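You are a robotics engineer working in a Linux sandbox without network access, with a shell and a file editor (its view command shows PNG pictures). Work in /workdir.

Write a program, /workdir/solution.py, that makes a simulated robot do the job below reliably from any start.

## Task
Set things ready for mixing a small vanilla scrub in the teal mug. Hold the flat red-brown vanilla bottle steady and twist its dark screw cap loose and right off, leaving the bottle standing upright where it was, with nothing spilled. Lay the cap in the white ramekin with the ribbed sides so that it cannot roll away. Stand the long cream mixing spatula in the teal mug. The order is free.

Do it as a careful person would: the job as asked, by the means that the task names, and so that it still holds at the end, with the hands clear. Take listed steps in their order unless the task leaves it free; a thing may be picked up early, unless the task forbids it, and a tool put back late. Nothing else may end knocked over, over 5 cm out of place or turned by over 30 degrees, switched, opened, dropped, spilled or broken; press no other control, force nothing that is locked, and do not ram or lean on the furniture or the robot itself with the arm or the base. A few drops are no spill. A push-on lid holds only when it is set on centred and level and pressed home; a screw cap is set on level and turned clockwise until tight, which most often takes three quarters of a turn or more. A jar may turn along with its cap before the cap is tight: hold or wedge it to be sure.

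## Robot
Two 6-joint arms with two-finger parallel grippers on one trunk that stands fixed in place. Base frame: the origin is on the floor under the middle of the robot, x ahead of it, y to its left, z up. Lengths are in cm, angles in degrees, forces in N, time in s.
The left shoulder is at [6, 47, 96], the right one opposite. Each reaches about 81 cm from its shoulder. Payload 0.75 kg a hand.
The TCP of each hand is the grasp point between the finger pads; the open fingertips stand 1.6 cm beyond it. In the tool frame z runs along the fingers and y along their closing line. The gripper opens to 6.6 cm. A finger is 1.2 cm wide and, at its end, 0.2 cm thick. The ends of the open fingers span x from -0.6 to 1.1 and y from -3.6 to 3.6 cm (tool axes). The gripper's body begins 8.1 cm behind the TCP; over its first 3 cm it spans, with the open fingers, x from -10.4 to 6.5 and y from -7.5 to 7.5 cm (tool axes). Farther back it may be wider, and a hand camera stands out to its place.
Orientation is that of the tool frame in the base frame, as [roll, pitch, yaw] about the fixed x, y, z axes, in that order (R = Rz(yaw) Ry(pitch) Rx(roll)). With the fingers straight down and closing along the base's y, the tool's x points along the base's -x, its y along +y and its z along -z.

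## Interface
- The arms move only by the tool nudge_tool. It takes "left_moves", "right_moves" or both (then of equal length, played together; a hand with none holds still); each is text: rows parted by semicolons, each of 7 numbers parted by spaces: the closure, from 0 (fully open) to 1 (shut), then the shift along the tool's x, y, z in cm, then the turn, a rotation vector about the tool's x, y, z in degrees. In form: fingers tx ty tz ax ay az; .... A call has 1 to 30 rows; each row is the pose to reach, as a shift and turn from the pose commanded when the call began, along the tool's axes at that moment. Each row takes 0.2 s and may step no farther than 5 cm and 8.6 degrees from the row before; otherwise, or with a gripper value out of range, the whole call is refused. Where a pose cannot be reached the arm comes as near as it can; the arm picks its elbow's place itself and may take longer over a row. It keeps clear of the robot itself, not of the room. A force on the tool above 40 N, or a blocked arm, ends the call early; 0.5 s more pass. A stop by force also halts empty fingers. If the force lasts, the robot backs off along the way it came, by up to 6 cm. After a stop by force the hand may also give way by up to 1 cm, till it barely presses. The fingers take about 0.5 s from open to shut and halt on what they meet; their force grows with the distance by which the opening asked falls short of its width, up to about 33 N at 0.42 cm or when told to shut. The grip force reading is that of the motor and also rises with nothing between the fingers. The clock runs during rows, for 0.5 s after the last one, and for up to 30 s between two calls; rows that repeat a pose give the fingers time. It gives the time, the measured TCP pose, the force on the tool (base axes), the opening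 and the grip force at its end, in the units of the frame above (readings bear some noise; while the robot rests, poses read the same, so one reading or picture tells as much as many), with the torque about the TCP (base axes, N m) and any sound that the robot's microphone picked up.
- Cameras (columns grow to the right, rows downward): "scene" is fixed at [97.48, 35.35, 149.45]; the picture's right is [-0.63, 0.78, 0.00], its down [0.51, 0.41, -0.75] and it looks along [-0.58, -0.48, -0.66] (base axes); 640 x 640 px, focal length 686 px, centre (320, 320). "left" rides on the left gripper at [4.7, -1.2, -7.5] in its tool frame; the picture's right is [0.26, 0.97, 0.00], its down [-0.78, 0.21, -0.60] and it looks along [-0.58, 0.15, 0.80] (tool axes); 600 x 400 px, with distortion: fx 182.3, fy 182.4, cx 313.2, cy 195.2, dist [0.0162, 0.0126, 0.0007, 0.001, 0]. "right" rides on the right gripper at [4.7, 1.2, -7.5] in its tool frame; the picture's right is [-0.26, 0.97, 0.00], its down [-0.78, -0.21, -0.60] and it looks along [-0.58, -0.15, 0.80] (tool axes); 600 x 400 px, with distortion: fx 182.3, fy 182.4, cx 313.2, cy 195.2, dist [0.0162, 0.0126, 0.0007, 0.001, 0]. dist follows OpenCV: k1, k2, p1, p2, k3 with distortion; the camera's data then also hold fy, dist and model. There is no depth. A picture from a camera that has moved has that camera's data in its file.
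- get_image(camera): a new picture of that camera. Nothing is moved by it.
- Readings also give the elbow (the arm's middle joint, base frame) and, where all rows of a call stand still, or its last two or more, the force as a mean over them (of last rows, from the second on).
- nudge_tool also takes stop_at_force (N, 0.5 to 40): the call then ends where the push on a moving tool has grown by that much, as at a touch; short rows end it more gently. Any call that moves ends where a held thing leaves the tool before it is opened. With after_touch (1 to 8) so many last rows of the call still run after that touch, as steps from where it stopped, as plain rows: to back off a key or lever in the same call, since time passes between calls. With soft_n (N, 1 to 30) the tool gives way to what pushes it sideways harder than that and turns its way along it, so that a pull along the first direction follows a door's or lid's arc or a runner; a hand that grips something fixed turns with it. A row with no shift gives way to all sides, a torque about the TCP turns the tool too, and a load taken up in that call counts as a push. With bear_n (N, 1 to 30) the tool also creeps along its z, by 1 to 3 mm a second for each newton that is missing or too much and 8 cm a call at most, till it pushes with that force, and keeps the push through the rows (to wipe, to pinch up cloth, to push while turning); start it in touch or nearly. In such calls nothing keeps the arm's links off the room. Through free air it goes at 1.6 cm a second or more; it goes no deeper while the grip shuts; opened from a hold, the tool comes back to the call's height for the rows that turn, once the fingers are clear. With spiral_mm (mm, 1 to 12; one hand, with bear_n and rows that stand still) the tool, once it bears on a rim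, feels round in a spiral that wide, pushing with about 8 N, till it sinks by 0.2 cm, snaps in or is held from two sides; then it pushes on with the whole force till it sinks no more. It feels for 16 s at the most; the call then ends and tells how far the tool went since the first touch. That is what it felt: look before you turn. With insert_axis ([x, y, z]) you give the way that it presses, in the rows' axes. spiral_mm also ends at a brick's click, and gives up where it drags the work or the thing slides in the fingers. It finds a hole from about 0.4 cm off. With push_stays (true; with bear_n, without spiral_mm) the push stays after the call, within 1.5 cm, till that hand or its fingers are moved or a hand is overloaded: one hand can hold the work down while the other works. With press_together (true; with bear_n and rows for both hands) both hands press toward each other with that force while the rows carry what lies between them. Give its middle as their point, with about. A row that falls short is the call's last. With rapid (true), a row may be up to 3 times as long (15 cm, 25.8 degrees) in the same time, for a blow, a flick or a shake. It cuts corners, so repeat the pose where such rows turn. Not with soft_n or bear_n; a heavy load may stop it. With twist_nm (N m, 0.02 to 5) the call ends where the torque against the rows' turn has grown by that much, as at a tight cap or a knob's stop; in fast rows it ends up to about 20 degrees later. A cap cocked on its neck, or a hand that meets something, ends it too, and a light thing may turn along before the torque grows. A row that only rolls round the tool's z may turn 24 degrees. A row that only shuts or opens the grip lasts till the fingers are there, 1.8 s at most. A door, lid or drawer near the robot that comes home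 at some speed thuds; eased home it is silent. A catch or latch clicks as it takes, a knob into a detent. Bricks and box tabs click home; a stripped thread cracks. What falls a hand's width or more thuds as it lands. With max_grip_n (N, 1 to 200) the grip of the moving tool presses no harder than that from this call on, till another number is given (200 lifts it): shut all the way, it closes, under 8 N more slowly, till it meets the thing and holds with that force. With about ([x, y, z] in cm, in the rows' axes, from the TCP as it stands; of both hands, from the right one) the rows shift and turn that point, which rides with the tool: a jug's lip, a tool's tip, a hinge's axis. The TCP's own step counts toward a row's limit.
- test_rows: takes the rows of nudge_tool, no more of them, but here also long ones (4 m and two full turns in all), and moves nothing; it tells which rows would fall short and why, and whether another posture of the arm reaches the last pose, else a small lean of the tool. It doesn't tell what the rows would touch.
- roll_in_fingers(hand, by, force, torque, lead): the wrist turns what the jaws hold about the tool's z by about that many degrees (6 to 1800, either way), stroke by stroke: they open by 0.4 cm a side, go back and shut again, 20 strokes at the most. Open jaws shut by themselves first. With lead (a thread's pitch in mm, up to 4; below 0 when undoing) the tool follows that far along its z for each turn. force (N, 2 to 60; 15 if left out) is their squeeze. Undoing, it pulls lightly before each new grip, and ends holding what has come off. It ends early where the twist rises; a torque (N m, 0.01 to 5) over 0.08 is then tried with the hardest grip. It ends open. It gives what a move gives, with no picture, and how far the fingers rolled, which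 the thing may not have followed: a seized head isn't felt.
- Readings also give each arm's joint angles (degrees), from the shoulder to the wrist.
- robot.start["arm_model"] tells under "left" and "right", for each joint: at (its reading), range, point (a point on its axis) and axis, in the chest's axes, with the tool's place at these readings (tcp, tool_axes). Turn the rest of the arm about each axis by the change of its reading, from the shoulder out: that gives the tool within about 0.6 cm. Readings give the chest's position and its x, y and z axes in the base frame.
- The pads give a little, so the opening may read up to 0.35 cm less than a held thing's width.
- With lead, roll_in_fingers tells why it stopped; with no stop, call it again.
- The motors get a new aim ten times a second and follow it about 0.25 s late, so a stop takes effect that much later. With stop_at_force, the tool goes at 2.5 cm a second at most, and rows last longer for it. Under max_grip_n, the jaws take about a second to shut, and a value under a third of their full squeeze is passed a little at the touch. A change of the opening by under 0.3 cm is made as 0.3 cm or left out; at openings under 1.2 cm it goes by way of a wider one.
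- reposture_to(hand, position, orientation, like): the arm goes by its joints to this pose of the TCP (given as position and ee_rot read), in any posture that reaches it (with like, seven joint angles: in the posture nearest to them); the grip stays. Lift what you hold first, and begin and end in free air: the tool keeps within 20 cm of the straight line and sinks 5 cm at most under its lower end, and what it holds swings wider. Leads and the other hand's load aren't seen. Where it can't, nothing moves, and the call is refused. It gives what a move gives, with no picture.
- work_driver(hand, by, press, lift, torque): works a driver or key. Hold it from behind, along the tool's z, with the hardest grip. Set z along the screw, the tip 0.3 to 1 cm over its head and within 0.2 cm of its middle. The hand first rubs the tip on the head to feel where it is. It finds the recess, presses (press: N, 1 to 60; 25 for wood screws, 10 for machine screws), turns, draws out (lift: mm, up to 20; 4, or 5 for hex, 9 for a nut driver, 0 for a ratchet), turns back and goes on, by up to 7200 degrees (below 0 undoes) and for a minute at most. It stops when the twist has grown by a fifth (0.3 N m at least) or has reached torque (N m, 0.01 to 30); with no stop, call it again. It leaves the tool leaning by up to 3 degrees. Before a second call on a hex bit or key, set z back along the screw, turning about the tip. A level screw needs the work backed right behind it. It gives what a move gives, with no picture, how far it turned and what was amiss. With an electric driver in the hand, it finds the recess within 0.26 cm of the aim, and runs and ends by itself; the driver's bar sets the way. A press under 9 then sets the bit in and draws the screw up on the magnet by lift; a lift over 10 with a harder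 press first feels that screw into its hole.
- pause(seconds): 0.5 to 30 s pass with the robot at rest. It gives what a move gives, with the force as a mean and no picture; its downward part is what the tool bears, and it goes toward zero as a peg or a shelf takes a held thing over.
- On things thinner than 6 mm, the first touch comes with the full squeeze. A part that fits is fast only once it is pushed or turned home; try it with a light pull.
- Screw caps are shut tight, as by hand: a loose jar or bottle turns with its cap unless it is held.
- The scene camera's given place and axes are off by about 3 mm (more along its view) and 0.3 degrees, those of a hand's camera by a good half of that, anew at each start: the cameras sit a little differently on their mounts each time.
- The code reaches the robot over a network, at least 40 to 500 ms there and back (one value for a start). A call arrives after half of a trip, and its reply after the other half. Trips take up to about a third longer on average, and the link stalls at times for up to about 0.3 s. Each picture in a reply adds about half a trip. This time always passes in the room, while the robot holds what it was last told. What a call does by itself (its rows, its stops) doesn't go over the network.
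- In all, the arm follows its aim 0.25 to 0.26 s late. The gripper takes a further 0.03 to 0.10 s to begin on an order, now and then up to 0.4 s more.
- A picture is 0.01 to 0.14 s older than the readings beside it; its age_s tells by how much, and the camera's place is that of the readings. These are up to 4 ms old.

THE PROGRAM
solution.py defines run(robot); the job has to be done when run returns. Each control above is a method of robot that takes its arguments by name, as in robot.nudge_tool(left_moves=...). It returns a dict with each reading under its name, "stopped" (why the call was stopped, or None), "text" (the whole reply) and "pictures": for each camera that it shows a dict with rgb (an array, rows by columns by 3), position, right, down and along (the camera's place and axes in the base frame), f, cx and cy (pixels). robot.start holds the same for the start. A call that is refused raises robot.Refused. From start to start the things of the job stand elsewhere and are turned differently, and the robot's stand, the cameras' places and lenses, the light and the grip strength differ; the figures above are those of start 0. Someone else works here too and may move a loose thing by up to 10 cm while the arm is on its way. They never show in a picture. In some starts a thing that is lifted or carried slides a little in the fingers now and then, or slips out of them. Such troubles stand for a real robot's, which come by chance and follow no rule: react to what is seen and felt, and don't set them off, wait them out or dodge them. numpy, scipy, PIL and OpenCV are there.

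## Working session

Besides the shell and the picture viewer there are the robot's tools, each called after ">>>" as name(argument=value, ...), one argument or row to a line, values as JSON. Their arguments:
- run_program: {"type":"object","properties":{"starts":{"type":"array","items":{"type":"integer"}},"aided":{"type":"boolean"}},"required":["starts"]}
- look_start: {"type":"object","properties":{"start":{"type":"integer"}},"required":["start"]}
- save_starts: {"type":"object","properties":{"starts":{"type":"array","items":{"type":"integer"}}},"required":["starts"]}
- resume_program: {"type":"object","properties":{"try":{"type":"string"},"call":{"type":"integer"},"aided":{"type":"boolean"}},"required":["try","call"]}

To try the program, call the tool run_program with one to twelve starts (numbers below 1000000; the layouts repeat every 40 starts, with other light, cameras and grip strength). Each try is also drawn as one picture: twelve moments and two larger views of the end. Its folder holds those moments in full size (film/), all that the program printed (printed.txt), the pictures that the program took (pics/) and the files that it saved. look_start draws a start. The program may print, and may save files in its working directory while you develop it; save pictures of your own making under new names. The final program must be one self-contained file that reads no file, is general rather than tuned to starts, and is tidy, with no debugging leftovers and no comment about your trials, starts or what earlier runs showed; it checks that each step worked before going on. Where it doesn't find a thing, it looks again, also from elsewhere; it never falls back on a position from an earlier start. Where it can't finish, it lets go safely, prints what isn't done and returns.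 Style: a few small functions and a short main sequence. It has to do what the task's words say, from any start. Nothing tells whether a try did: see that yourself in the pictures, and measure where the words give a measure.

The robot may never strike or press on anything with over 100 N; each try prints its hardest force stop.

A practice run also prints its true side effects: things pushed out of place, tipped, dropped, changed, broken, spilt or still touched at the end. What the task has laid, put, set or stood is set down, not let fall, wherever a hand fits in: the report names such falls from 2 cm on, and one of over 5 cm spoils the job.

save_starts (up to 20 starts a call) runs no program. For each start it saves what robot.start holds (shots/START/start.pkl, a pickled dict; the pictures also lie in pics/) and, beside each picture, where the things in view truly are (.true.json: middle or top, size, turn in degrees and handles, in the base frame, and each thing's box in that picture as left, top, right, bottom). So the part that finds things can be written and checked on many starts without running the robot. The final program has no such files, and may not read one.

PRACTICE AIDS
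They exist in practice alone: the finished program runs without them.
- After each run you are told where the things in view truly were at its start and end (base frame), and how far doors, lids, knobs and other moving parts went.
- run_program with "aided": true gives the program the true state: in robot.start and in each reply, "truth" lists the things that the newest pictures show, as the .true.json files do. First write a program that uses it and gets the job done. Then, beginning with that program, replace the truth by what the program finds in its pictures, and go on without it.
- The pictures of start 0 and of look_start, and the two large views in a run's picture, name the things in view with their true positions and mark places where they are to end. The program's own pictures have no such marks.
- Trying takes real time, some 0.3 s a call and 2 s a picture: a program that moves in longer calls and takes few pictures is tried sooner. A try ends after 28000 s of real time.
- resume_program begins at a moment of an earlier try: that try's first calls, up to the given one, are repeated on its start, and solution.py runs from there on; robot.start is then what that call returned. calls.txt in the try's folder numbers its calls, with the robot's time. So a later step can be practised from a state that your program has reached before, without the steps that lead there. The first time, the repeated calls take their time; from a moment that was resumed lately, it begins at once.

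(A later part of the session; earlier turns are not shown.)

```bash
cd /workdir; cat src/b_vision.py
```

```text
# ---------------------------------------------------------------- shapes and pictures

def drum(radius, *heights, long=0.0, wide=0.0):
    """Corner points of a cylinder, or of a box with rounded upright edges."""
    a = np.radians(np.arange(7.5, 360, 15))
    rim = np.c_[radius * np.cos(a) + long * np.sign(np.cos(a)), radius * np.sin(a) + wide * np.sign(np.sin(a))]
    return np.concatenate([np.c_[rim, np.full(len(a), z)] for z in heights])


def plate(outline, thickness):
    """Corner points of a flat part, from (x, half width) pairs."""
    return np.array([(x, s * w, z) for x, w in outline for s in (-1, 1) for z in (0, thickness)])


CAP_SEAT, CAP_HEIGHT, CAP_WIDTH = 9.0, 1.5, 2.4


@dataclass(frozen=True)
class Shape:
    """A bulk to keep clear of, and convex parts with mouths that a colour cue sets off in pictures.

    The bulk is a rounded box: half length and half width of its core, radius, height, and if it is hollow.
    Where the shape truly is, edges back about the usual share of its outline.
    """
    bulk: tuple
    cue: str = ""
    parts: tuple = ()
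    mouths: tuple = ()
    usual: float = .9


BODY = np.r_[drum(.8, .05, 6.8, long=1.5, wide=.4), drum(.95, 7.9)]
SPATULA = (plate([(-8.68, .5), (-8.45, .71), (2.9, .43)], .35),
           plate([(2.9, .5), (4.6, 1.03), (8.3, 1.03), (8.73, .7)], .2))
SHAPES = {
    "capped": Shape((1.2, 0, 1.25, 10.5, False), "dark", (BODY, drum(.95, 7.9, 9), drum(1.17, 9.05, 10.42))),
    "bottle": Shape((1.2, 0, 1.25, 10.2, False), "dark", (BODY, drum(.95, 7.9, 10.2))),
    "cap": Shape((0, 0, 1.2, 1.5, False), "dark", (drum(1.17, .05, 1.42),)),
    "mug": Shape((0, 0, 3.9, 9.5, True), "teal", (np.r_[drum(3.83, .55, 9.6), drum(3.45, .05)],),
                 (drum(3.75, 9.5),), .55),
    "handle": Shape((1.4, 0, .7, 8.7, False), "teal", (plate([(-1.8, .5), (1.9, .5)], 8.6),)),
    "ramekin": Shape((0, 0, 4.45, 4.6, True), "light", (), (drum(4.07, 4.5),)),
    "spatula": Shape((7.8, 0, 1, .5, False), "cream", SPATULA),
    "jar": Shape((0, 0, 3.7, 5.9, False), "either", (drum(3.1, .1, 4.5),), (drum(3.65, 5.8),)),
    "vial": Shape((0, 0, 1.6, 8.3, False), "dark", (drum(1.5, .1, 5.2), drum(1.05, 6.5, 8.25))),
    "table": Shape((200, 200, 0, 40, False)),
    "stand": Shape((30, 60, 0, 7.3, False)),
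}
FINGER = np.array([(x, y, z) for x, z, thick in [(-.6, 1.7, .3), (.7, 1.7, .3), (3.2, -3.7, 2.3), (3.2, -6, 2.3),
                                                 (-2.7, -6, 2.3), (-2.7, -4, 2.3)] for y in (0, thick)])


def colour_cues(rgb, white):
    """Pictures in which a step of 1 is a clear edge of the thing that the cue stands for."""
    r, g, b = np.moveaxis(cv2.GaussianBlur(rgb, (0, 0), .7) / white, 2, 0)
    light = (r + g + b) / 3
    return {"dark": -np.minimum(g, .9) / .12,
            "teal": np.maximum(g - r, .01) / .04,
            "light": np.log(np.maximum(light, .3)) / .05,
            "either": np.log(np.maximum(g, .1)) / .02,
            "cream": np.clip((g - b - 1.5 * np.maximum(r - g, 0)) / light.clip(.6), 0, .2) / .025}


class View:
    """A picture, the pose of its camera and the pixels that the robot hides."""

    def __init__(self, name, picture):
        self.name = name
        axes = np.array([picture[k] for k in ("right", "down", "along")]).T
        self.camera = Pose(np.array(picture["position"], float), Rotation.from_matrix(axes).as_matrix())
        self.focal = np.array([picture["f"], picture.get("fy", picture["f"])])
        self.centre = np.array([picture["cx"], picture["cy"]]) - .5
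        self.lens = picture.get("dist", np.zeros(5))
        self.rgb = np.asarray(picture["rgb"], np.float32)
        self.hidden = np.zeros(self.rgb.shape[:2], np.uint8)
        self.white = self.table_colour()
        self.cues = colour_cues(self.rgb, self.white)
        self.edge_cache = {}

    def project(self, points, camera=None):
        camera = camera or self.camera
        local = (points - camera.p) @ camera.R
        x, y = np.moveaxis(np.clip(local[..., :2] / np.maximum(local[..., 2:], .05), -3, 3), -1, 0)
        k1, k2, p1, p2, _ = self.lens
        rr = x * x + y * y
        gain = 1 + k1 * rr + k2 * rr * rr
        bent = [x * gain + 2 * p1 * x * y + p2 * (rr + 2 * x * x), y * gain + p1 * (rr + 2 * y * y) + 2 * p2 * x * y]
        return np.stack(bent, -1) * self.focal + self.centre

    def pick(self, image, pixels, outside=0):
        """Values of an image at the nearest pixels."""
        u, v = np.moveaxis(np.rint(pixels).astype(int), -1, 0)
        height, width = image.shape[:2]
        inside = (u >= 0) & (u < width) & (v >= 0) & (v < height)
        return np.where(inside, image[v.clip(0, height - 1), u.clip(0, width - 1)], outside)

    def table_colour(self):
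        x, y = np.mgrid[25:80:1., -45:45:1.]
        pixels = self.project(np.stack([x, y, np.full_like(x, TABLE)], -1).reshape(-1, 3))
        colours = np.stack([self.pick(self.rgb[..., k], pixels, -1) for k in range(3)], -1)
        colours = colours[colours[:, 0] >= 0]
        if len(colours) < 50:
            colours = self.rgb[::8, ::8].reshape(-1, 3)
        return np.median(colours[colours.sum(1) >= np.percentile(colours.sum(1), 70)], 0).clip(40)

    def hull(self, points):
        return cv2.convexHull(self.project(points).astype(np.float32))

    def hide_balls(self, balls):
        depth = (balls[:, :3] - self.camera.p) @ self.camera.R[:, 2]
        for centre, size, z in zip(self.project(balls[:, :3]), balls[:, 3] + .6, depth):
            if z > size:
                cv2.circle(self.hidden, tuple(map(int, centre)), int(self.focal[0] * size / z), 1, -1)

    def without(self, things):
        """The same view with some things hidden."""
        view = copy.copy(self)
        view.hidden, view.edge_cache = np.zeros_like(self.hidden), {}
        for thing in things:
            corners = np.concatenate([*SHAPES[thing.shape].parts, *SHAPES[thing.shape].mouths])
            points = thing.pose.place(np.r_[corners, corners * [1, 1, 0]])
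            if ((points - self.camera.p) @ self.camera.R[:, 2]).min() > 1:
                cv2.fillConvexPoly(view.hidden, self.hull(points).astype(np.int32), 1)
        view.hidden = cv2.dilate(view.hidden, np.ones((9, 9))) | self.hidden
        return view

    def hide_fingers(self, tool, opening):
        for s in (-1, 1):
            corners = tool.place((FINGER + [0, opening / 2, 0]) * [1, s, 1])
            steps = np.linspace(0, 1, 5)[:, None, None]
            points = np.concatenate([c + steps * (corners - c) for c in corners]).reshape(-1, 3)
            points = points[(points - self.camera.p) @ self.camera.R[:, 2] > 1]
            cv2.fillConvexPoly(self.hidden, self.hull(points).astype(np.int32), 1)

    def edges(self, cue, reach):
        """For eight outward directions: how clear an edge of a cue lies within reach of each pixel."""
        if (cue, reach) not in self.edge_cache:
            gx, gy = (cv2.Sobel(self.cues[cue], cv2.CV_32F, *d, scale=1 / 8) for d in ((1, 0), (0, 1)))
            disc = cv2.getStructuringElement(cv2.MORPH_ELLIPSE, (2 * reach + 1,) * 2)
            maps = []
            for a in np.radians(np.arange(0, 360, 45)):
                along, across = -gx * np.cos(a) - gy * np.sin(a), gx * np.sin(a) - gy * np.cos(a)
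                along = abs(along) if cue == "either" else along
                clear = np.clip(along - .7 * abs(across), 0, 1) * (self.hidden == 0)
                maps.append(cv2.blur(cv2.dilate(clear.astype(np.float32), disc), (reach, reach)))
            self.edge_cache[cue, reach] = maps
        return self.edge_cache[cue, reach]


@dataclass(eq=False)
class Thing:
    shape: str
    pose: Pose


def outline(view, thing, count=70):
    """Points along a thing's outline in a view (in the thing's frame) and their outward normals."""
    shape, loops = SHAPES[thing.shape], []
    for corners in (*shape.parts, *shape.mouths):
        pixels = view.project(thing.pose.place(corners)).astype(np.float32)
        ring = cv2.convexHull(pixels, returnPoints=False)[:, 0]
        loops.append((corners[np.r_[ring, ring[0]]], pixels[np.r_[ring, ring[0]]]))
    spacing = sum(cv2.arcLength(pixels, False) for _, pixels in loops) / count + 1e-6
    points, normals = [], []
    for n, (corners, pixels) in enumerate(loops):
        steps = np.diff(pixels, axis=0)
        run = np.r_[0, np.cumsum(np.linalg.norm(steps, axis=1) + 1e-6)]
        at = np.arange(spacing / 2, run[-1], spacing)
        side = np.searchsorted(run, at) - 1
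        spots = np.stack([np.interp(at, run, corners[:, k]) for k in range(3)], 1)
        outward = steps[side][:, ::-1] * [1, -1] / np.diff(run)[side, None]
        if n < len(shape.parts):
            free = [all(cv2.pointPolygonTest(other, tuple(beyond), False) < 0 for _, other in loops)
                    for beyond in view.project(thing.pose.place(spots)) + 1.5 * outward]
            spots, outward = spots[free], outward[free]
        points.append(spots)
        normals.append(outward if n < len(shape.parts) else -outward)
    return np.concatenate(points), np.concatenate(normals)


def edge_score(view, thing, pixels, normals, reach):
    """How well edges back an outline, for each of many placings of it in the picture."""
    maps = view.edges(SHAPES[thing.shape].cue, reach)
    bins = np.rint(bearing(normals.T) / 45).astype(int) % 8
    return sum(view.pick(maps[b], pixels[..., bins == b, :]).sum(-1) for b in range(8)) / max(len(bins), 1)


def edge_offsets(view, thing, pixels, normals, reach):
    """Distance along each normal to the best edge, and how clear that edge is (0 to 1)."""
    steps = np.arange(-reach - 2, reach + 3)
    line = (pixels[:, None] + steps[:, None] * normals[:, None]).astype(np.float32)
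    values = cv2.remap(view.cues[SHAPES[thing.shape].cue], line, None, cv2.INTER_LINEAR, None, cv2.BORDER_REPLICATE)
    fall = (values[:, :-2] - values[:, 2:]) / 2
    peak = (fall[:, 1:-1] >= fall[:, :-2]) & (fall[:, 1:-1] >= fall[:, 2:])
    merit = peak * fall[:, 1:-1].clip(0, 1.5) * np.exp(-.5 * (steps[2:-2] / reach) ** 2)
    best, rows = merit.argmax(1), np.arange(len(pixels))
    before, top, after = (fall[rows, best + k] for k in range(3))
    offset = best - reach + np.clip(.5 * (after - before) / (2 * top - before - after + 1e-6), -.5, .5)
    return offset, np.clip(1.5 * top - .25, 0, 1) * (merit.max(1) > 0)


def outline_in_sight(view, thing):
    """The points, normals and pixels of the part of an outline that the robot does not hide."""
    points, normals = outline(view, thing)
    pixels = view.project(thing.pose.place(points))
    seen = (view.pick(view.hidden, pixels + 3 * normals, 1) + view.pick(view.hidden, pixels - 2 * normals, 1)) == 0
    return points[seen], normals[seen], pixels[seen]


def backing(view, thing):
    """The share of a thing's outline that is in sight, and how well edges back that (about 1 if it is there)."""
    points, normals, pixels = outline_in_sight(view, thing)
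    if len(points) < 5:
        return 0.0, 0.0
    offset, clear = edge_offsets(view, thing, pixels, normals, 3)
    backed = np.mean(clear * np.exp(-.5 * (offset / 1.3) ** 2))
    return len(points) / len(outline(view, thing)[0]), backed / SHAPES[thing.shape].usual


def align(view, things, slacks, tool=None, sway=np.zeros((6, 0)), guess=(), reaches=(8, 6, 4, 3, 2, 2)):
    """Shift things, and the tool that bears the camera, till outlines and edges agree.

    A slack is how far a thing may be off (x, y, z, and the turns about them); the columns of sway
    are the ways in which the tool may be off. Gives how much of each way it is, and the doubt left.
    """
    start = [tool or view.camera] + [thing.pose for thing in things]
    mount, ways = start[0].inverse() @ view.camera, sway.shape[1]
    spread = block_diag(sway, *map(np.diag, slacks))
    state = np.r_[guess, np.zeros(spread.shape[1] - len(guess))]
    for reach in (*reaches, None):
        poses = [pose.moved(x[:3], x[3:]) for pose, x in zip(start, (spread @ state).reshape(-1, 6))]
        view.camera = poses[0] @ mount
        for thing, pose in zip(things, poses[1:]):
            thing.pose = pose
        if reach is None:
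            return state[:ways], np.linalg.inv(firmness)[:ways, :ways]
        firmness, pull = np.eye(len(state)), -state
        for n, thing in enumerate(things, 1):
            points, normals, pixels = outline_in_sight(view, thing)
            if not len(points):
                continue
            offset, clear = edge_offsets(view, thing, pixels, normals, reach)
            rates = np.zeros((len(points), len(spread)))
            for k, step in enumerate(np.eye(6) * .01):
                moved = view.project(thing.pose.moved(step[:3], step[3:]).place(points))
                rates[:, 6 * n + k] = ((moved - pixels) * normals).sum(1) * 100
                if ways:
                    moved = view.project(thing.pose.place(points), poses[0].moved(step[:3], step[3:]) @ mount)
                    rates[:, k] = ((moved - pixels) * normals).sum(1) * 100
            rates = rates @ spread
            weight = clear / (1 + (2.5 * offset / reach) ** 2) / 1.5 ** 2
            firmness += rates.T @ (weight[:, None] * rates)
            pull = pull + rates.T @ (weight * offset)
        state = state + np.linalg.solve(firmness, pull)


def register(view, things, tool, sway):
    """A first guess for align: of many ways in which the tool may be off, the one that edges back best."""
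    guesses = np.random.default_rng(0).normal(size=(4000, sway.shape[1])) * np.linspace(0, 2, 4000)[:, None] ** .3
    offsets = guesses @ sway.T
    turns, scores = spin(offsets[:, 3:]), -.012 * (guesses ** 2).sum(1)
    for thing in things:
        points, normals = outline(view, thing, 30)
        as_seen = (thing.pose.place(points) - tool.p - offsets[:, None, :3]) @ turns + tool.p
        scores += edge_score(view, thing, view.project(as_seen), normals, 5)
    return guesses[scores.argmax()]


STANDING = np.array([2, 2, 0, 0, 0, 20])
YAWS = {"capped": range(0, 180, 30), "bottle": range(0, 180, 30), "spatula": range(0, 360, 6)}


def search(view, shape, centres, tries=6):
    """The likeliest poses of a shape that stands on the table round some places."""
    block = np.mgrid[-7:8:1., -7:8:1., 0:1].reshape(3, -1).T
    guesses = []
    for (x, y), yaw in itertools.product(centres, YAWS.get(shape, [0])):
        thing = Thing(shape, on_table(x, y, yaw))
        reach = int(np.clip(.6 * view.focal[0] / np.linalg.norm(thing.pose.p - view.camera.p), 3, 8)) // 2 * 2 + 1
        points, normals = outline(view, thing, 40)
        scores = edge_score(view, thing, view.project(thing.pose.place(points) + block[:, None]), normals, reach)
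        guesses.append((scores.max(), Thing(shape, thing.pose.moved(block[scores.argmax()]))))
    found = []
    for _, thing in sorted(guesses, key=lambda guess: -guess[0]):
        alike = sum(np.linalg.norm(thing.pose.p - other.pose.p) < 3 for other in found)
        if len(found) < tries and alike < (3 if shape in YAWS else 1):
            align(view, [thing], [STANDING])
            found.append(thing)
    return found


def support(views, thing):
    """How well all views together back a thing: about 1 if it is there and in sight."""
    seen, backed = np.array([backing(view, thing) for view in views]).T
    return seen @ backed / max(seen.sum(), .6)


def locate(views, shape, centres):
    """The thing of a shape that the views back best, or None if they back none well."""
    thing = max((thing for view in views for thing in search(view, shape, centres)), key=lambda t: support(views, t))
    return thing if support(views, thing) > .6 else None


WORK_AREA = list(itertools.product(range(28, 80, 15), range(-45, 46, 15)))
```

```bash
cd /workdir; cat src/c_arm.py src/d_map.py
```

```text
# ---------------------------------------------------------------- the arms

WIDEST = 6.6
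LAG_RISING = np.array([-.1, .6, 0, -.1, -.15, -.2])
LAG_FALLING = np.array([.1, 2.1, .5, .1, .2, .2])
FIRST_DOUBT = np.array([1, 1, 1, 2.5, 2.5, 2.5, .5, .5, .3, .5, .5, .5])
FRESH_DOUBT = np.array([.03, .03, .03, .1, .1, .1, .12, .12, .12, .35, .35, .35])


class Arm:
    """One arm: its readings, its last command and how far it truly is from its readings.

    That error is six joint offsets and a shift and turn of the tool. Friction keeps each joint
    behind its command by a lag that depends on the way it last moved.
    """

    def __init__(self, robot, side):
        self.robot, self.side = robot, side
        self.error, self.doubt = np.zeros(12), np.diag(FIRST_DOUBT ** 2)
        self.closure, self.load, self.grasp = 0.0, None, None
        self.read(robot.start, True)
        self.mount = forward(side, self.q)[0].inverse() @ View(side, robot.start["pictures"][side]).camera

    def read(self, reply, command_unknown=False):
        self.q = np.delete(reply[self.side + "_joint angles"], 2)
        self.opening = reply[self.side + "_grip_width"]
        if command_unknown:
            self.command = self.q - (LAG_RISING + LAG_FALLING) / 2
        if self.load:
            self.load.pose = self.tool() @ self.grasp.inverse()
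        return reply

    def tool(self, q=None):
        """The tool's true pose, as far as it is known."""
        pose = forward(self.side, (self.q if q is None else q) + self.error[:6])[0]
        return pose.moved(self.error[6:9], self.error[9:])

    def balls(self, q=None, opening=None):
        q = self.q if q is None else q
        return arm_balls(self.side, q + self.error[:6], opening or self.opening, self.tool(q))

    def postures(self, pose, like=None):
        """Readings at which the tool is truly at a pose, the nearest first."""
        found = [q - self.error[:6] for q in postures(self.side, pose.moved(-self.error[6:9], -self.error[9:]))]
        like = self.q if like is None else like
        return sorted(found, key=lambda q: abs(q - like).sum())

    def trace(self, poses, q):
        """Postures that pass smoothly through poses, starting next to q; None if there are none."""
        path = []
        for pose in poses:
            near = self.postures(pose, q)
            if not near or abs(near[0] - q).max() > 35:
                return None
            q = near[0]
            path.append(q)
        return path

    def calibrate(self, view, things, slacks):
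        """Learn the arm's error from where its camera sees things."""
        tool = self.tool()
        rates = [tool.offset_to(self.tool(self.q + step)) * 100 for step in np.eye(6) * .01]
        root = np.linalg.cholesky(self.doubt + np.diag(FRESH_DOUBT ** 2))
        sway = np.c_[np.transpose(rates), np.eye(6)] @ root
        change, doubt = align(view, things, slacks, tool, sway, register(view, things, tool, sway))
        self.error, self.doubt = self.error + root @ change, root @ doubt @ root.T

    def send(self, poses, **options):
        origin = forward(self.side, self.command)[0].inverse()
        rows = [(self.closure, *step.p, *turn_of(step.R)) for step in (origin @ pose for pose in poses)]
        text = ";".join(" ".join(f"{value:.3f}" for value in row) for row in rows)
        return self.robot.nudge_tool(**{self.side + "_moves": text}, **options)

    def follow(self, path):
        """Pass through postures, one a row, with commands that lead by the joints' lag."""
        for first in range(0, len(path), 29):
            lag, last, commands = self.q - self.command, self.q, []
            for q in path[first:first + 29]:
                lag = np.clip(lag - 8 * (q - last), np.minimum(lag, LAG_RISING), np.maximum(lag, LAG_FALLING))
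                commands.append(q - lag)
                last = q
            reply = self.send([forward(self.side, q)[0] for q in commands + commands[-1:]])
            self.command = commands[-1]
            if self.read(reply, reply["stopped"])["stopped"]:
                raise Trouble(f"the {self.side} arm was stopped: {reply['stopped']}")

    def glide(self, goal, pace=1.5):
        """Move the tool along a straight line, by about pace cm a row."""
        offset = self.tool().offset_to(goal)
        count = int(max(np.linalg.norm(offset[:3]), np.linalg.norm(offset[3:]) / 2.5) / pace) + 1
        path = self.trace(self.tool().toward(goal, np.arange(1, count + 1) / count), self.q)
        if path is None:
            raise Trouble(f"the {self.side} arm cannot reach where it should go")
        self.follow(path)

    def settle(self, goal, pace=1.5, within=.15):
        """Glide to a pose in free air and take up what the joints fall short."""
        for _ in range(4):
            offset = self.tool().offset_to(goal)
            if np.linalg.norm(offset[:3]) < within and np.linalg.norm(offset[3:]) < 6 * within:
                return
            self.glide(goal, pace)

    def swing(self, goal):
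        """Go to a posture on a straight line of the joints."""
        start, count = self.q, int(abs(goal - self.q).max() / 60) + 1
        for share in np.arange(1, count + 1) / count:
            q = start + share * (goal - start)
            self.command = q - np.where(goal > start, LAG_RISING, LAG_FALLING)
            pose = forward(self.side, self.command)[0]
            reply = self.robot.reposture_to(
                hand=self.side, position=pose.p.tolist(), like=np.insert(self.command, 2, 0).tolist(),
                orientation=Rotation.from_matrix(pose.R).as_euler("xyz", degrees=True).tolist())
            if self.read(reply, reply["stopped"])["stopped"]:
                raise Trouble(f"the {self.side} arm was stopped: {reply['stopped']}")

    def grip(self, opening, force=200):
        self.closure = float(np.clip(1 - opening / WIDEST, 0, 1))
        self.read(self.send([forward(self.side, self.command)[0]], max_grip_n=force))
# ---------------------------------------------------------------- the table and what else stands on it

GRID = np.moveaxis(np.mgrid[20:80:1., -55:50:1., TABLE:TABLE + 1][..., 0], 0, -1)


def gaps(things, points, filled=False):
    """Distance from each of some points to the nearest bulk of some things."""
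    long, wide, radius, height, hollow = np.array([SHAPES[thing.shape].bulk for thing in things]).T[..., None]
    places, axes = np.array([thing.pose.p for thing in things]), np.array([thing.pose.R for thing in things])
    x, y, z = np.moveaxis((np.reshape(points, (-1, 3)) - places[:, None]) @ axes, -1, 0)
    across = np.hypot(np.maximum(abs(x) - long, 0), np.maximum(abs(y) - wide, 0)) - radius
    across = across if filled else np.where(hollow, abs(across + .2) - .2, across)
    above = abs(z - height / 2) - height / 2
    apart = np.hypot(np.maximum(across, 0), np.maximum(above, 0)) + np.minimum(np.maximum(across, above), 0)
    return apart.min(0).reshape(np.shape(points)[:-1])


def bulk_balls(shape, pose):
    """A thing's bulk as balls."""
    long, _, radius, height, _ = SHAPES[shape].bulk
    rise = max(height / 2 - radius, 0)
    xs, zs = (np.linspace(-half, half, int(half + 1.5)) for half in (long, rise))
    centres = pose.place([(x, 0, z + height / 2) for x in xs for z in zs])
    return np.c_[centres, np.full(len(centres), radius)]


def table_votes(views, things):
    """For each cell of the grid, how many cameras see it on the smooth, pale surface round the things."""
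    near = GRID[gaps(things, GRID) < 6]
    bare = {}
    for view in views:
        colour = cv2.GaussianBlur(view.rgb, (0, 0), 1.2) / view.white
        light = colour.mean(2).clip(.05)
        plain = (light > .45) & (np.ptp(colour, axis=2) < .12 * light) & (np.hypot(*np.gradient(np.log(light))) < .015)
        patches, _ = ndimage.label(ndimage.binary_opening(plain & (view.hidden == 0), iterations=3))
        sizes = np.bincount(view.pick(patches, view.project(near)))[1:]
        table = np.isin(patches, 1 + np.flatnonzero(sizes > .08 * len(near)))
        bare[view.name] = bare.get(view.name, False) | (view.pick(table, view.project(GRID)) > 0)
    return sum(bare.values())


def depth_inside(cells):
    """For each cell of the grid, how far it lies inside the convex hull of some cells."""
    hull = np.zeros(cells.shape, np.uint8)
    cv2.fillConvexPoly(hull, cv2.convexHull(np.argwhere(cells)[:, ::-1]), 1)
    return ndimage.distance_transform_edt(hull)


def likeness(views, shape, cells):
    """For some cells of the grid, how well all views back a round shape that stands there."""
    backed, seen = np.zeros((2, *cells.shape))
    for view, (i, j) in itertools.product(views, np.unique(np.argwhere(cells) // 5 * 5, axis=0)):
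        block = np.s_[i:i + 5, j:j + 5]
        thing = Thing(shape, on_table(*GRID[i + 2, j + 2, :2]))
        if view.pick(view.rgb[..., 0], view.project(thing.pose.p + 3 * UP), -1) >= 0:
            points, normals = outline(view, thing, 40)
            pixels = view.project(points + GRID[block][..., None, :])
            backed[block] += edge_score(view, thing, pixels, normals, 3)
            seen[block] += (view.pick(view.hidden, pixels, 1) == 0).mean(-1)
    return cells * backed / (seen + .5)


def find_clutter(views, things, cells):
    """The small bottles and jars that stand about."""
    found = []
    for shape, least in (("vial", .45), ("jar", .72)):
        scores = likeness([view.without(things + found) for view in views], shape, cells)
        for i, j in sorted(np.argwhere(scores > least), key=lambda cell: -scores[tuple(cell)]):
            if gaps(things + found, GRID[i, j], True) > SHAPES[shape].bulk[2]:
                block = np.s_[i - 1:i + 2, j - 1:j + 2]
                found.append(Thing(shape, on_table(*np.average(GRID[block], (0, 1), np.exp(12 * scores[block]))[:2])))
    return found


def handle_of(mug, views):
    """The mug's handle: on the side where the views show teal beside the mug."""
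    bow = np.array([(5.5, 0, 2.6), (6.9, 0, 4), (7.2, 0, 5.5), (6.9, 0, 7), (5.5, 0, 8)])
    yaws = np.arange(0, 360, 5)
    bows, scores = mug.pose.p + np.array([bow @ rz(yaw).T for yaw in yaws]), 0
    for view in views:
        teal = (view.cues["teal"].clip(0, 1.5) - .6) * (view.without([mug]).hidden == 0)
        scores = scores + view.pick(teal, view.project(bows)).sum(1)
    turn = rz(yaws[scores.argmax()])
    return Thing("handle", Pose(mug.pose.p + 5.7 * turn[:, 0], turn))
```

```bash
cd /workdir; cat src/e_bench.py src/f_plan.py
```

```text
# ---------------------------------------------------------------- what is known of the work place

TABLE_TOP = Thing("table", on_table(0, 0, 0, -40))
STAND = Thing("stand", on_table(-12, 0))
REST = np.array([32.0, -8, 98, 0, 90, 0])
SETTLED = np.array([.1, .1, 0, 0, 0, 1])


class Bench:
    """The two arms, the things of the job and all that is in their way."""

    def __init__(self, robot):
        self.robot = robot
        self.arms = {side: Arm(robot, side) for side in SIDE}
        self.things, self.clutter, self.stowed = {}, [], []
        self.handle = self.depth = self.home = None

    def loose(self):
        """The things of the job that no hand holds."""
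        return [thing for thing in self.things.values() if all(thing is not arm.load for arm in self.arms.values())]

    def standing(self):
        return [thing for thing in self.loose() if thing not in self.stowed]

    def picture(self, camera):
        view = View(camera, self.robot.get_image(camera=camera)["pictures"][camera])
        for arm in self.arms.values():
            if arm.side == camera:
                view.camera = arm.tool() @ forward(arm.side, arm.q)[0].inverse() @ view.camera
                view.hide_fingers(arm.tool(), arm.opening)
            else:
                view.hide_balls(arm.balls())
        return view

    def uncovered(self, view, thing):
        """A view with all that may stand in front of a thing, or be taken for it, hidden."""
        others = [*self.things.values(), *self.clutter]
        far = np.linalg.norm(thing.pose.p - view.camera.p)
        return view.without([other for other in others if other is not thing and (
            thing.shape == "spatula" or np.linalg.norm(other.pose.p - view.camera.p) < far)])

    def look(self, arm, target=None):
        """Find the hand among the things by its camera; a target has to be seen where it is thought to be."""
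        view, things = self.picture(arm.side), self.standing()
        before = arm.error, arm.doubt, [thing.pose for thing in things]
        slacks = [SETTLED * (3 if thing is target else 1) for thing in things]
        arm.calibrate(view.without([t for t in self.things.values() if t not in things]), things, slacks)
        view.camera = arm.tool() @ arm.mount
        if target:
            seen, backed = backing(self.uncovered(view, target), target)
            note('look', arm.side, target.shape, '%.2f %.2f' % (seen, backed), arm.error, target.pose.p)
            if seen > .15 and backed < .55:
                arm.error, arm.doubt, poses = before
                for thing, pose in zip(things, poses):
                    thing.pose = pose
                raise Trouble(f"the {target.shape} is no longer where it was")
        return view

    def check(self):
        """Make sure by the scene camera that no standing thing has been moved."""
        view = self.picture("scene")
        for thing in self.standing():
            clear, twin = self.uncovered(view, thing), replace(thing)
            align(clear, [twin], [STANDING])
            seen, backed = backing(clear, twin)
            note('check', thing.shape, '%.2f %.2f' % (seen, backed), twin.pose.p - thing.pose.p)
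            if seen > .4 and (backed < .5 or np.linalg.norm(twin.pose.p - thing.pose.p) > 1.2):
                raise Trouble(f"the {thing.shape} is no longer where it was")

    def find(self, views, shapes):
        for name, shape in shapes.items():
            if name not in self.things:
                known = list(self.things.values())
                thing = locate([view.without(known) for view in views], shape, WORK_AREA)
                if thing:
                    self.things[name] = thing

    def survey(self, shapes):
        """Find the things, the clutter and the table's edge with all three cameras."""
        self.things = {name: thing for name, thing in self.things.items() if name not in shapes}
        self.rest()
        views = [self.picture("scene")]
        self.find(views, shapes)
        places = [thing.pose.p for thing in self.things.values()] or [on_table(50, 0).p]
        for arm in self.arms.values():
            for shift in ((-4, 0, 0), (4, 9, 0), (4, -9, 0)):
                self.travel(arm, vantage(arm, np.mean(places, 0) + shift))
                views.append(self.look(arm))
            self.travel(arm, REST)
        self.find(views, shapes)
        if missing := [name for name in shapes if name not in self.things]:
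            raise Trouble(f"cannot find the {' or the '.join(missing)}")
        things = list(self.things.values())
        votes, self.handle = table_votes(views, things), handle_of(self.things["mug"], views)
        self.depth = depth_inside(votes >= 2)
        self.clutter = find_clutter(views, things + [self.handle], depth_inside(votes >= 1) > 2)

    def room(self, arm, q, opening=None, load=None, near=(), gone=None, partner=None):
        """The least gap round an arm in a posture.

        A load is (shape, pose in the tool); it and the fingers may touch the things named near.
        A thing that is gone does not count. The partner is the other arm as balls, if not as it stands.
        """
        balls = arm.balls(q, opening)
        things = [t for t in (*self.loose(), *self.clutter, self.handle, STAND, TABLE_TOP) if t and t is not gone]
        hand, body = balls[:FINGER_BALLS], balls[FINGER_BALLS:]
        if load:
            hand = np.r_[hand, bulk_balls(load[0], arm.tool(q) @ load[1])]
        partner = self.arms[OTHER[arm.side]].balls() if partner is None else partner
        return min((gaps(things, body[:, :3]) - body[:, 3]).min(),
                   (gaps([t for t in things if t not in near], hand[:, :3]) - hand[:, 3]).min(),
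                   (cdist(balls[:, :3], partner[:, :3]) - balls[:, 3:] - partner[:, 3]).min() + 1)

    def travel(self, arm, goal):
        """Swing an arm to a posture by the clearest of some ways."""
        load = arm.load and (arm.load.shape, arm.grasp.inverse())
        rises = itertools.product([np.array([0, rise, 0, 0, 0, 0]) for rise in (0, 10, 20, 35)], repeat=2)
        ways = [[arm.q - first, goal - second, goal] for first, second in rises]
        best = np.inf, None
        for way in ways + [[first, REST, second, goal] for first, second, _ in ways]:
            legs = [(a, b) for a, b in zip([arm.q] + way, way) if abs(b - a).max() > .5]
            path = [q for a, b in legs for q in np.linspace(a, b, int(abs(b - a) @ [.4, .4, .3, .1, .15, .1]) + 2)]
            cost = .1 * len(path) + len(legs)
            for q in path:
                if cost < best[0]:
                    gap = self.room(arm, q, load=load)
                    cost += 10 * np.exp(-gap) if gap > -.3 else np.inf
            if cost < best[0]:
                best = cost, legs
        if best[1] is None:
            raise Trouble(f"the {arm.side} arm has no clear way")
        for _, q in best[1]:
            arm.swing(q)

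    def rest(self):
        for arm in self.arms.values():
            if abs(arm.q - REST).max() > 3:
                self.travel(arm, REST)


def vantage(arm, point):
    """A posture high over the table in which the hand points at a place."""
    away = (point - shoulder(arm.side)) * [1, 1, 0]
    for short in range(4, 60, 2):
        where = point - short * away / np.linalg.norm(away) + 30 * UP
        found = arm.postures(Pose(where, aim(bearing(away), np.degrees(np.arctan2(short, 30)))), REST)
        if found and found[0][2] > 40:
            return found[0]
    raise Trouble("no posture to look from")
# ---------------------------------------------------------------- choosing grasps and places

@dataclass(frozen=True, eq=False)
class Grasp:
    """The tool's pose in a thing's frame, the thing's width there, and how to come up to it."""
    pose: Pose
    width: float
    opening: float
    back: float
    cost: float


def grasp_at(point, heading, tilt, roll, *rest):
    return Grasp(Pose(np.array(point, float), aim(heading, tilt, roll)), *rest)


def body_grasp(heading, tilt, roll, short, cost):
    """The bottle by its flat faces or, less firmly, by its narrow sides."""
    faces = heading % 180 == 0
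    point = rz(heading) @ [-short * (1.3 if faces else .5), 0, 5.5]
    return grasp_at(point, heading, tilt, roll, *((2.5, 5.5, 8, cost) if faces else (4.6, WIDEST, 8, cost + 12)))


def flat_grasp(x, heading, tilt, roll, *rest):
    """A low thing, with the fingertips on the table."""
    tips = np.array([(edge, 0, 1.6) for edge in (-.6, .7)]) @ aim(0, tilt, roll).T
    return grasp_at([x, 0, 0] + rz(heading) @ [-tips[:, 0].mean(), 0, -tips[:, 2].min()], heading, tilt, roll, *rest)


QUARTERS = range(0, 360, 90)
HOLDS = [body_grasp(heading, tilt, roll, 1, cost) for heading in QUARTERS
         for tilt, roll, cost in ((60, 180, 0), (54, 180, 1), (75, 0, 3))]
CARRIES = [body_grasp(heading, tilt, roll, 0, 0) for heading in QUARTERS for tilt in (0, 25, 50) for roll in (0, 180)]
CARRIES += [grasp_at((0, 0, 9.7), heading, tilt, 0, 2.2, 5, 7, 25) for heading in range(0, 360, 30)
            for tilt in (0, 25, 45, 65)]
CAP_GRASPS = [flat_grasp(0, heading, tilt, 0, 2.1, 4.5, 7, tilt / 5) for heading in range(0, 360, 30)
              for tilt in (0, 20, 40)]
SPATULA_GRASPS = [flat_grasp(x, heading, tilt, roll, 1.2, 3.6, 7, tilt / 15 + abs(x + 5.5) + 6 * (heading != roll))
                  for x in (-4, -5.5, -7) for heading in (0, 180) for tilt in (0, 20, 40, 55) for roll in (0, 180)
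                  if tilt or not heading]


def strain(path):
    """The cost of coming near a stretched elbow or a straight wrist."""
    path = np.array(path)
    return 0.05 * max(45 - path[:, 2].min(), 0) ** 2 + .1 * max(28 - abs(path[:, 4]).min(), 0) ** 2


def stretch(bench, arm, poses, starts=None, **situation):
    """The cost of a straight run of the tool through poses, and its postures; inf if it cannot be done."""
    paths = [arm.trace(poses, q) for q in (arm.postures(poses[0]) if starts is None else starts)]
    paths = [path for path in paths if path and min(abs(q[4]) for q in path) > 12]
    if not paths:
        return np.inf, None
    path = min(paths, key=lambda path: strain(path) + .02 * abs(np.array(path)[:, [3, 5]]).max(0).sum())
    gap = 9
    for q in path[::-1]:
        gap = min(gap, bench.room(arm, q, **situation))
        if gap < .2:
            return np.inf, None
    return strain(path) + 60 * np.exp(-1.3 * gap), path


def reach(bench, arm, thing, grasp, pose=None):
    """The cost of coming up to a thing, or of leaving it, and the postures on the way."""
    at = (pose or thing.pose) @ grasp.pose
    poses = [at.back(share * grasp.back) for share in (1, .5, 0)]
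    cost, path = stretch(bench, arm, poses, opening=grasp.opening, near=[TABLE_TOP], gone=thing)
    return cost + grasp.cost, path


def picks(bench, thing, grasps, pose=None):
    """All ways to take a thing as (cost, arm, grasp, postures), the best first."""
    ways = [(arm, grasp, *reach(bench, arm, thing, grasp, pose)) for arm in bench.arms.values() for grasp in grasps]
    return sorted(((cost, arm, grasp, path) for arm, grasp, cost, path in ways if path), key=lambda way: way[0])


def low_carry(bench, arm, thing, grasp, q, goal):
    """The cost of carrying a thing straight to a goal, and the least height that does for it."""
    offset = thing.pose.offset_to(goal)
    steps = int(max(np.linalg.norm(offset[:3]) / 3, np.linalg.norm(offset[3:]) / 15)) + 2
    for lift in (1.5, 6.5, 12):
        poses = [pose.moved(lift * UP) @ grasp for pose in thing.pose.toward(goal, np.linspace(0, 1, steps))]
        flat = [other for other in bench.standing() if other.shape == "spatula"]
        cost, path = stretch(bench, arm, poses + [goal @ grasp], [q], opening=3, gone=thing,
                             near=[TABLE_TOP, *flat], load=(thing.shape, grasp.inverse()))
        if path:
            return cost + 5 * (lift - 1.5), lift, path
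    return np.inf, None, None


def sites(bench, thing, turns, spacing):
    """Free places on the table for a thing as (cost, pose), the nearest first."""
    cells = GRID[::spacing, ::spacing][bench.depth[::spacing, ::spacing] > 3]
    others = [other for other in (*bench.loose(), *bench.clutter, bench.handle, STAND) if other is not thing]
    found = []
    for turn in turns:
        axes = rz(bearing(thing.pose.R[:, 0]) + turn)
        points = cells[:, None] + bulk_balls(thing.shape, Pose(np.zeros(3), axes))[:, :3]
        depth = ndimage.map_coordinates(bench.depth, np.moveaxis(points - GRID[0, 0], -1, 0)[:2], order=1)
        free = (depth.min(1) > 3) & (gaps(others, points, True).min(1) > 3)
        found += [(np.linalg.norm(cell - thing.pose.p) + abs(turn) / 12, Pose(cell, axes)) for cell in cells[free]]
    return sorted(found, key=lambda site: site[0])


def cheapest(options, appraise):
    """The best appraisal (extra cost, plan) of options (cost, ...) that come sorted by cost."""
    best = np.inf, None
    for cost, *option in options:
        if cost >= best[0]:
            break
        extra, plan = appraise(*option)
        if cost + extra < best[0]:
            best = cost + extra, plan
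    return best


TWIST_HEIGHT = 10.3


def twist_posture(bench, twister, bottle, site, holder_balls):
    """The cost of turning the cap from straight above, clear of the holding hand, and the posture over it."""
    def appraise(heading):
        at = Pose(site.p + TWIST_HEIGHT * UP, aim(heading))
        poses = [at.back(5), at] + [at.moved(0, turn * UP) for turn in (-30, 0, 30)]
        cost, path = stretch(bench, twister, poses, opening=3.6, gone=bottle, partner=holder_balls)
        return cost, path and path[0]
    facing = bearing(site.p - shoulder(twister.side))
    return cheapest([(abs(turn) / 30, facing + turn) for turn in (0, -45, 45, -90, 90, -125, 125)], appraise)


def plan_uncapping(bench):
    """Who takes the bottle how and where to, and if that hand can go on to hold it for the twist."""
    bottle = bench.things["bottle"]
    holds, carries = picks(bench, bottle, HOLDS), picks(bench, bottle, CARRIES)[:8]

    def bring(site, options):
        def appraise(arm, grasp, path):
            if site is bottle.pose:
                return 0, (arm, grasp)
            cost = reach(bench, arm, bottle, grasp, site)[0]
            return cost + (cost < np.inf and low_carry(bench, arm, bottle, grasp.pose, path[-1], site)[0]), (arm, grasp)
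        return cheapest(options, appraise)

    def appraise(site):
        best = np.inf, None
        for holder, twister in itertools.permutations(bench.arms.values()):
            if not twister.postures(Pose(site.p + (TWIST_HEIGHT + 5) * UP, aim(0))):
                continue
            for grasp in HOLDS:
                cost, path = reach(bench, holder, bottle, grasp, site)
                if cost < best[0]:
                    cost += twist_posture(bench, twister, bottle, site, holder.balls(path[-1], grasp.width))[0]
                if cost < best[0]:
                    extra, way = bring(site, [hold for hold in holds if hold[1] is holder and hold[2] is grasp])
                    best = min(best, (cost + extra / 2, way and (*way, site, True)), key=lambda option: option[0])
                if cost + 40 < best[0] and site is not bottle.pose:
                    extra, way = bring(site, carries)
                    best = min(best, (cost + extra / 2 + 40, way and (*way, site, False)), key=lambda option: option[0])
        return best

    options = [(0, bottle.pose)] + [(cost + 8, site) for cost, site in sites(bench, bottle, range(-75, 91, 25), 2)]
    cost, plan = cheapest(options, appraise)
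    note('plan_uncapping %.1f' % cost, plan and (plan[0].side, plan[1].width, plan[1].pose.p, plan[1].pose.R[:, 2], bottle.pose.offset_to(plan[2]), plan[3]))
    if not plan:
        raise Trouble("no way to hold the bottle and turn its cap")
    return plan


def in_mug(mug):
    """Poses of the spatula with its blade on the mug's floor, leaning toward the rim."""
    poses = []
    for heading, lean in itertools.product(range(0, 360, 20), (-24, 24)):
        axes = rz(heading) @ ry(90 - lean)
        tip = mug.pose.p + rz(heading) @ [np.sign(lean) * 1.4, 0, 1.1]
        poses.append((0, Pose(tip - axes @ [8.7, 0, .2], axes)))
    return poses


def in_ramekin(ramekin):
    """Poses of the cap just over the ramekin's floor."""
    return [(0, Pose(ramekin.pose.p + 1.6 * UP, rz(heading))) for heading in range(0, 360, 30)]


def stowing(bench, arm, thing, grasp, vessel, goals):
    """The cost of lowering a held thing into a vessel and leaving it, the best goal and the posture over it."""
    rise = SHAPES[vessel.shape].bulk[3] + 1.5

    def appraise(goal):
        at = goal @ grasp
        poses = [at.moved(share * rise * UP) for share in (1, .5, 0)] + [at.back(3), at.back(6)]
        cost, path = stretch(bench, arm, poses, opening=3.2, near=[vessel, TABLE_TOP], gone=thing)
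        return cost, path and (goal, path[0])
    return cheapest(goals, appraise)


def plan_stowing(bench, thing, grasps, vessel, goals):
    """Who takes a thing how; and, if no hand can take it to the vessel, where to lay it for the next try."""
    def reaches_in(arm, grasp):
        return stowing(bench, arm, thing, grasp.pose, vessel, goals)[0]
    reaches_in = functools.lru_cache(None)(reaches_in)

    def direct(options):
        return cheapest(options, lambda arm, grasp, _: (reaches_in(arm, grasp), (arm, grasp, None)))

    def staged(site):
        cost = direct(picks(bench, thing, [g for g in grasps if g.cost < 3], site))[0]
        if cost == np.inf:
            return cost, None
        extra, plan = cheapest(here[:10], lambda arm, grasp, _: (
            reach(bench, arm, thing, grasp, site)[0], (arm, grasp, site)))
        return cost + extra, plan

    here = picks(bench, thing, grasps)
    cost, plan = direct(here)
    if here and cost > here[0][0] + 30:
        turns = range(-180, 180, 30) if thing.shape == "spatula" else [0]
        other = cheapest([(30 + far, site) for far, site in sites(bench, thing, turns, 4)], staged)
        cost, plan = min((cost, plan), other, key=lambda option: option[0])
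    note('plan_stowing %.1f' % cost, thing.shape, plan and (plan[0].side, plan[1].pose.p, plan[1].pose.R[:, 2], plan[1].pose.R[:, 0], plan[2] and thing.pose.offset_to(plan[2])))
    if not plan:
        raise Trouble(f"no way to bring the {thing.shape} to the {vessel.shape}")
    return plan
```

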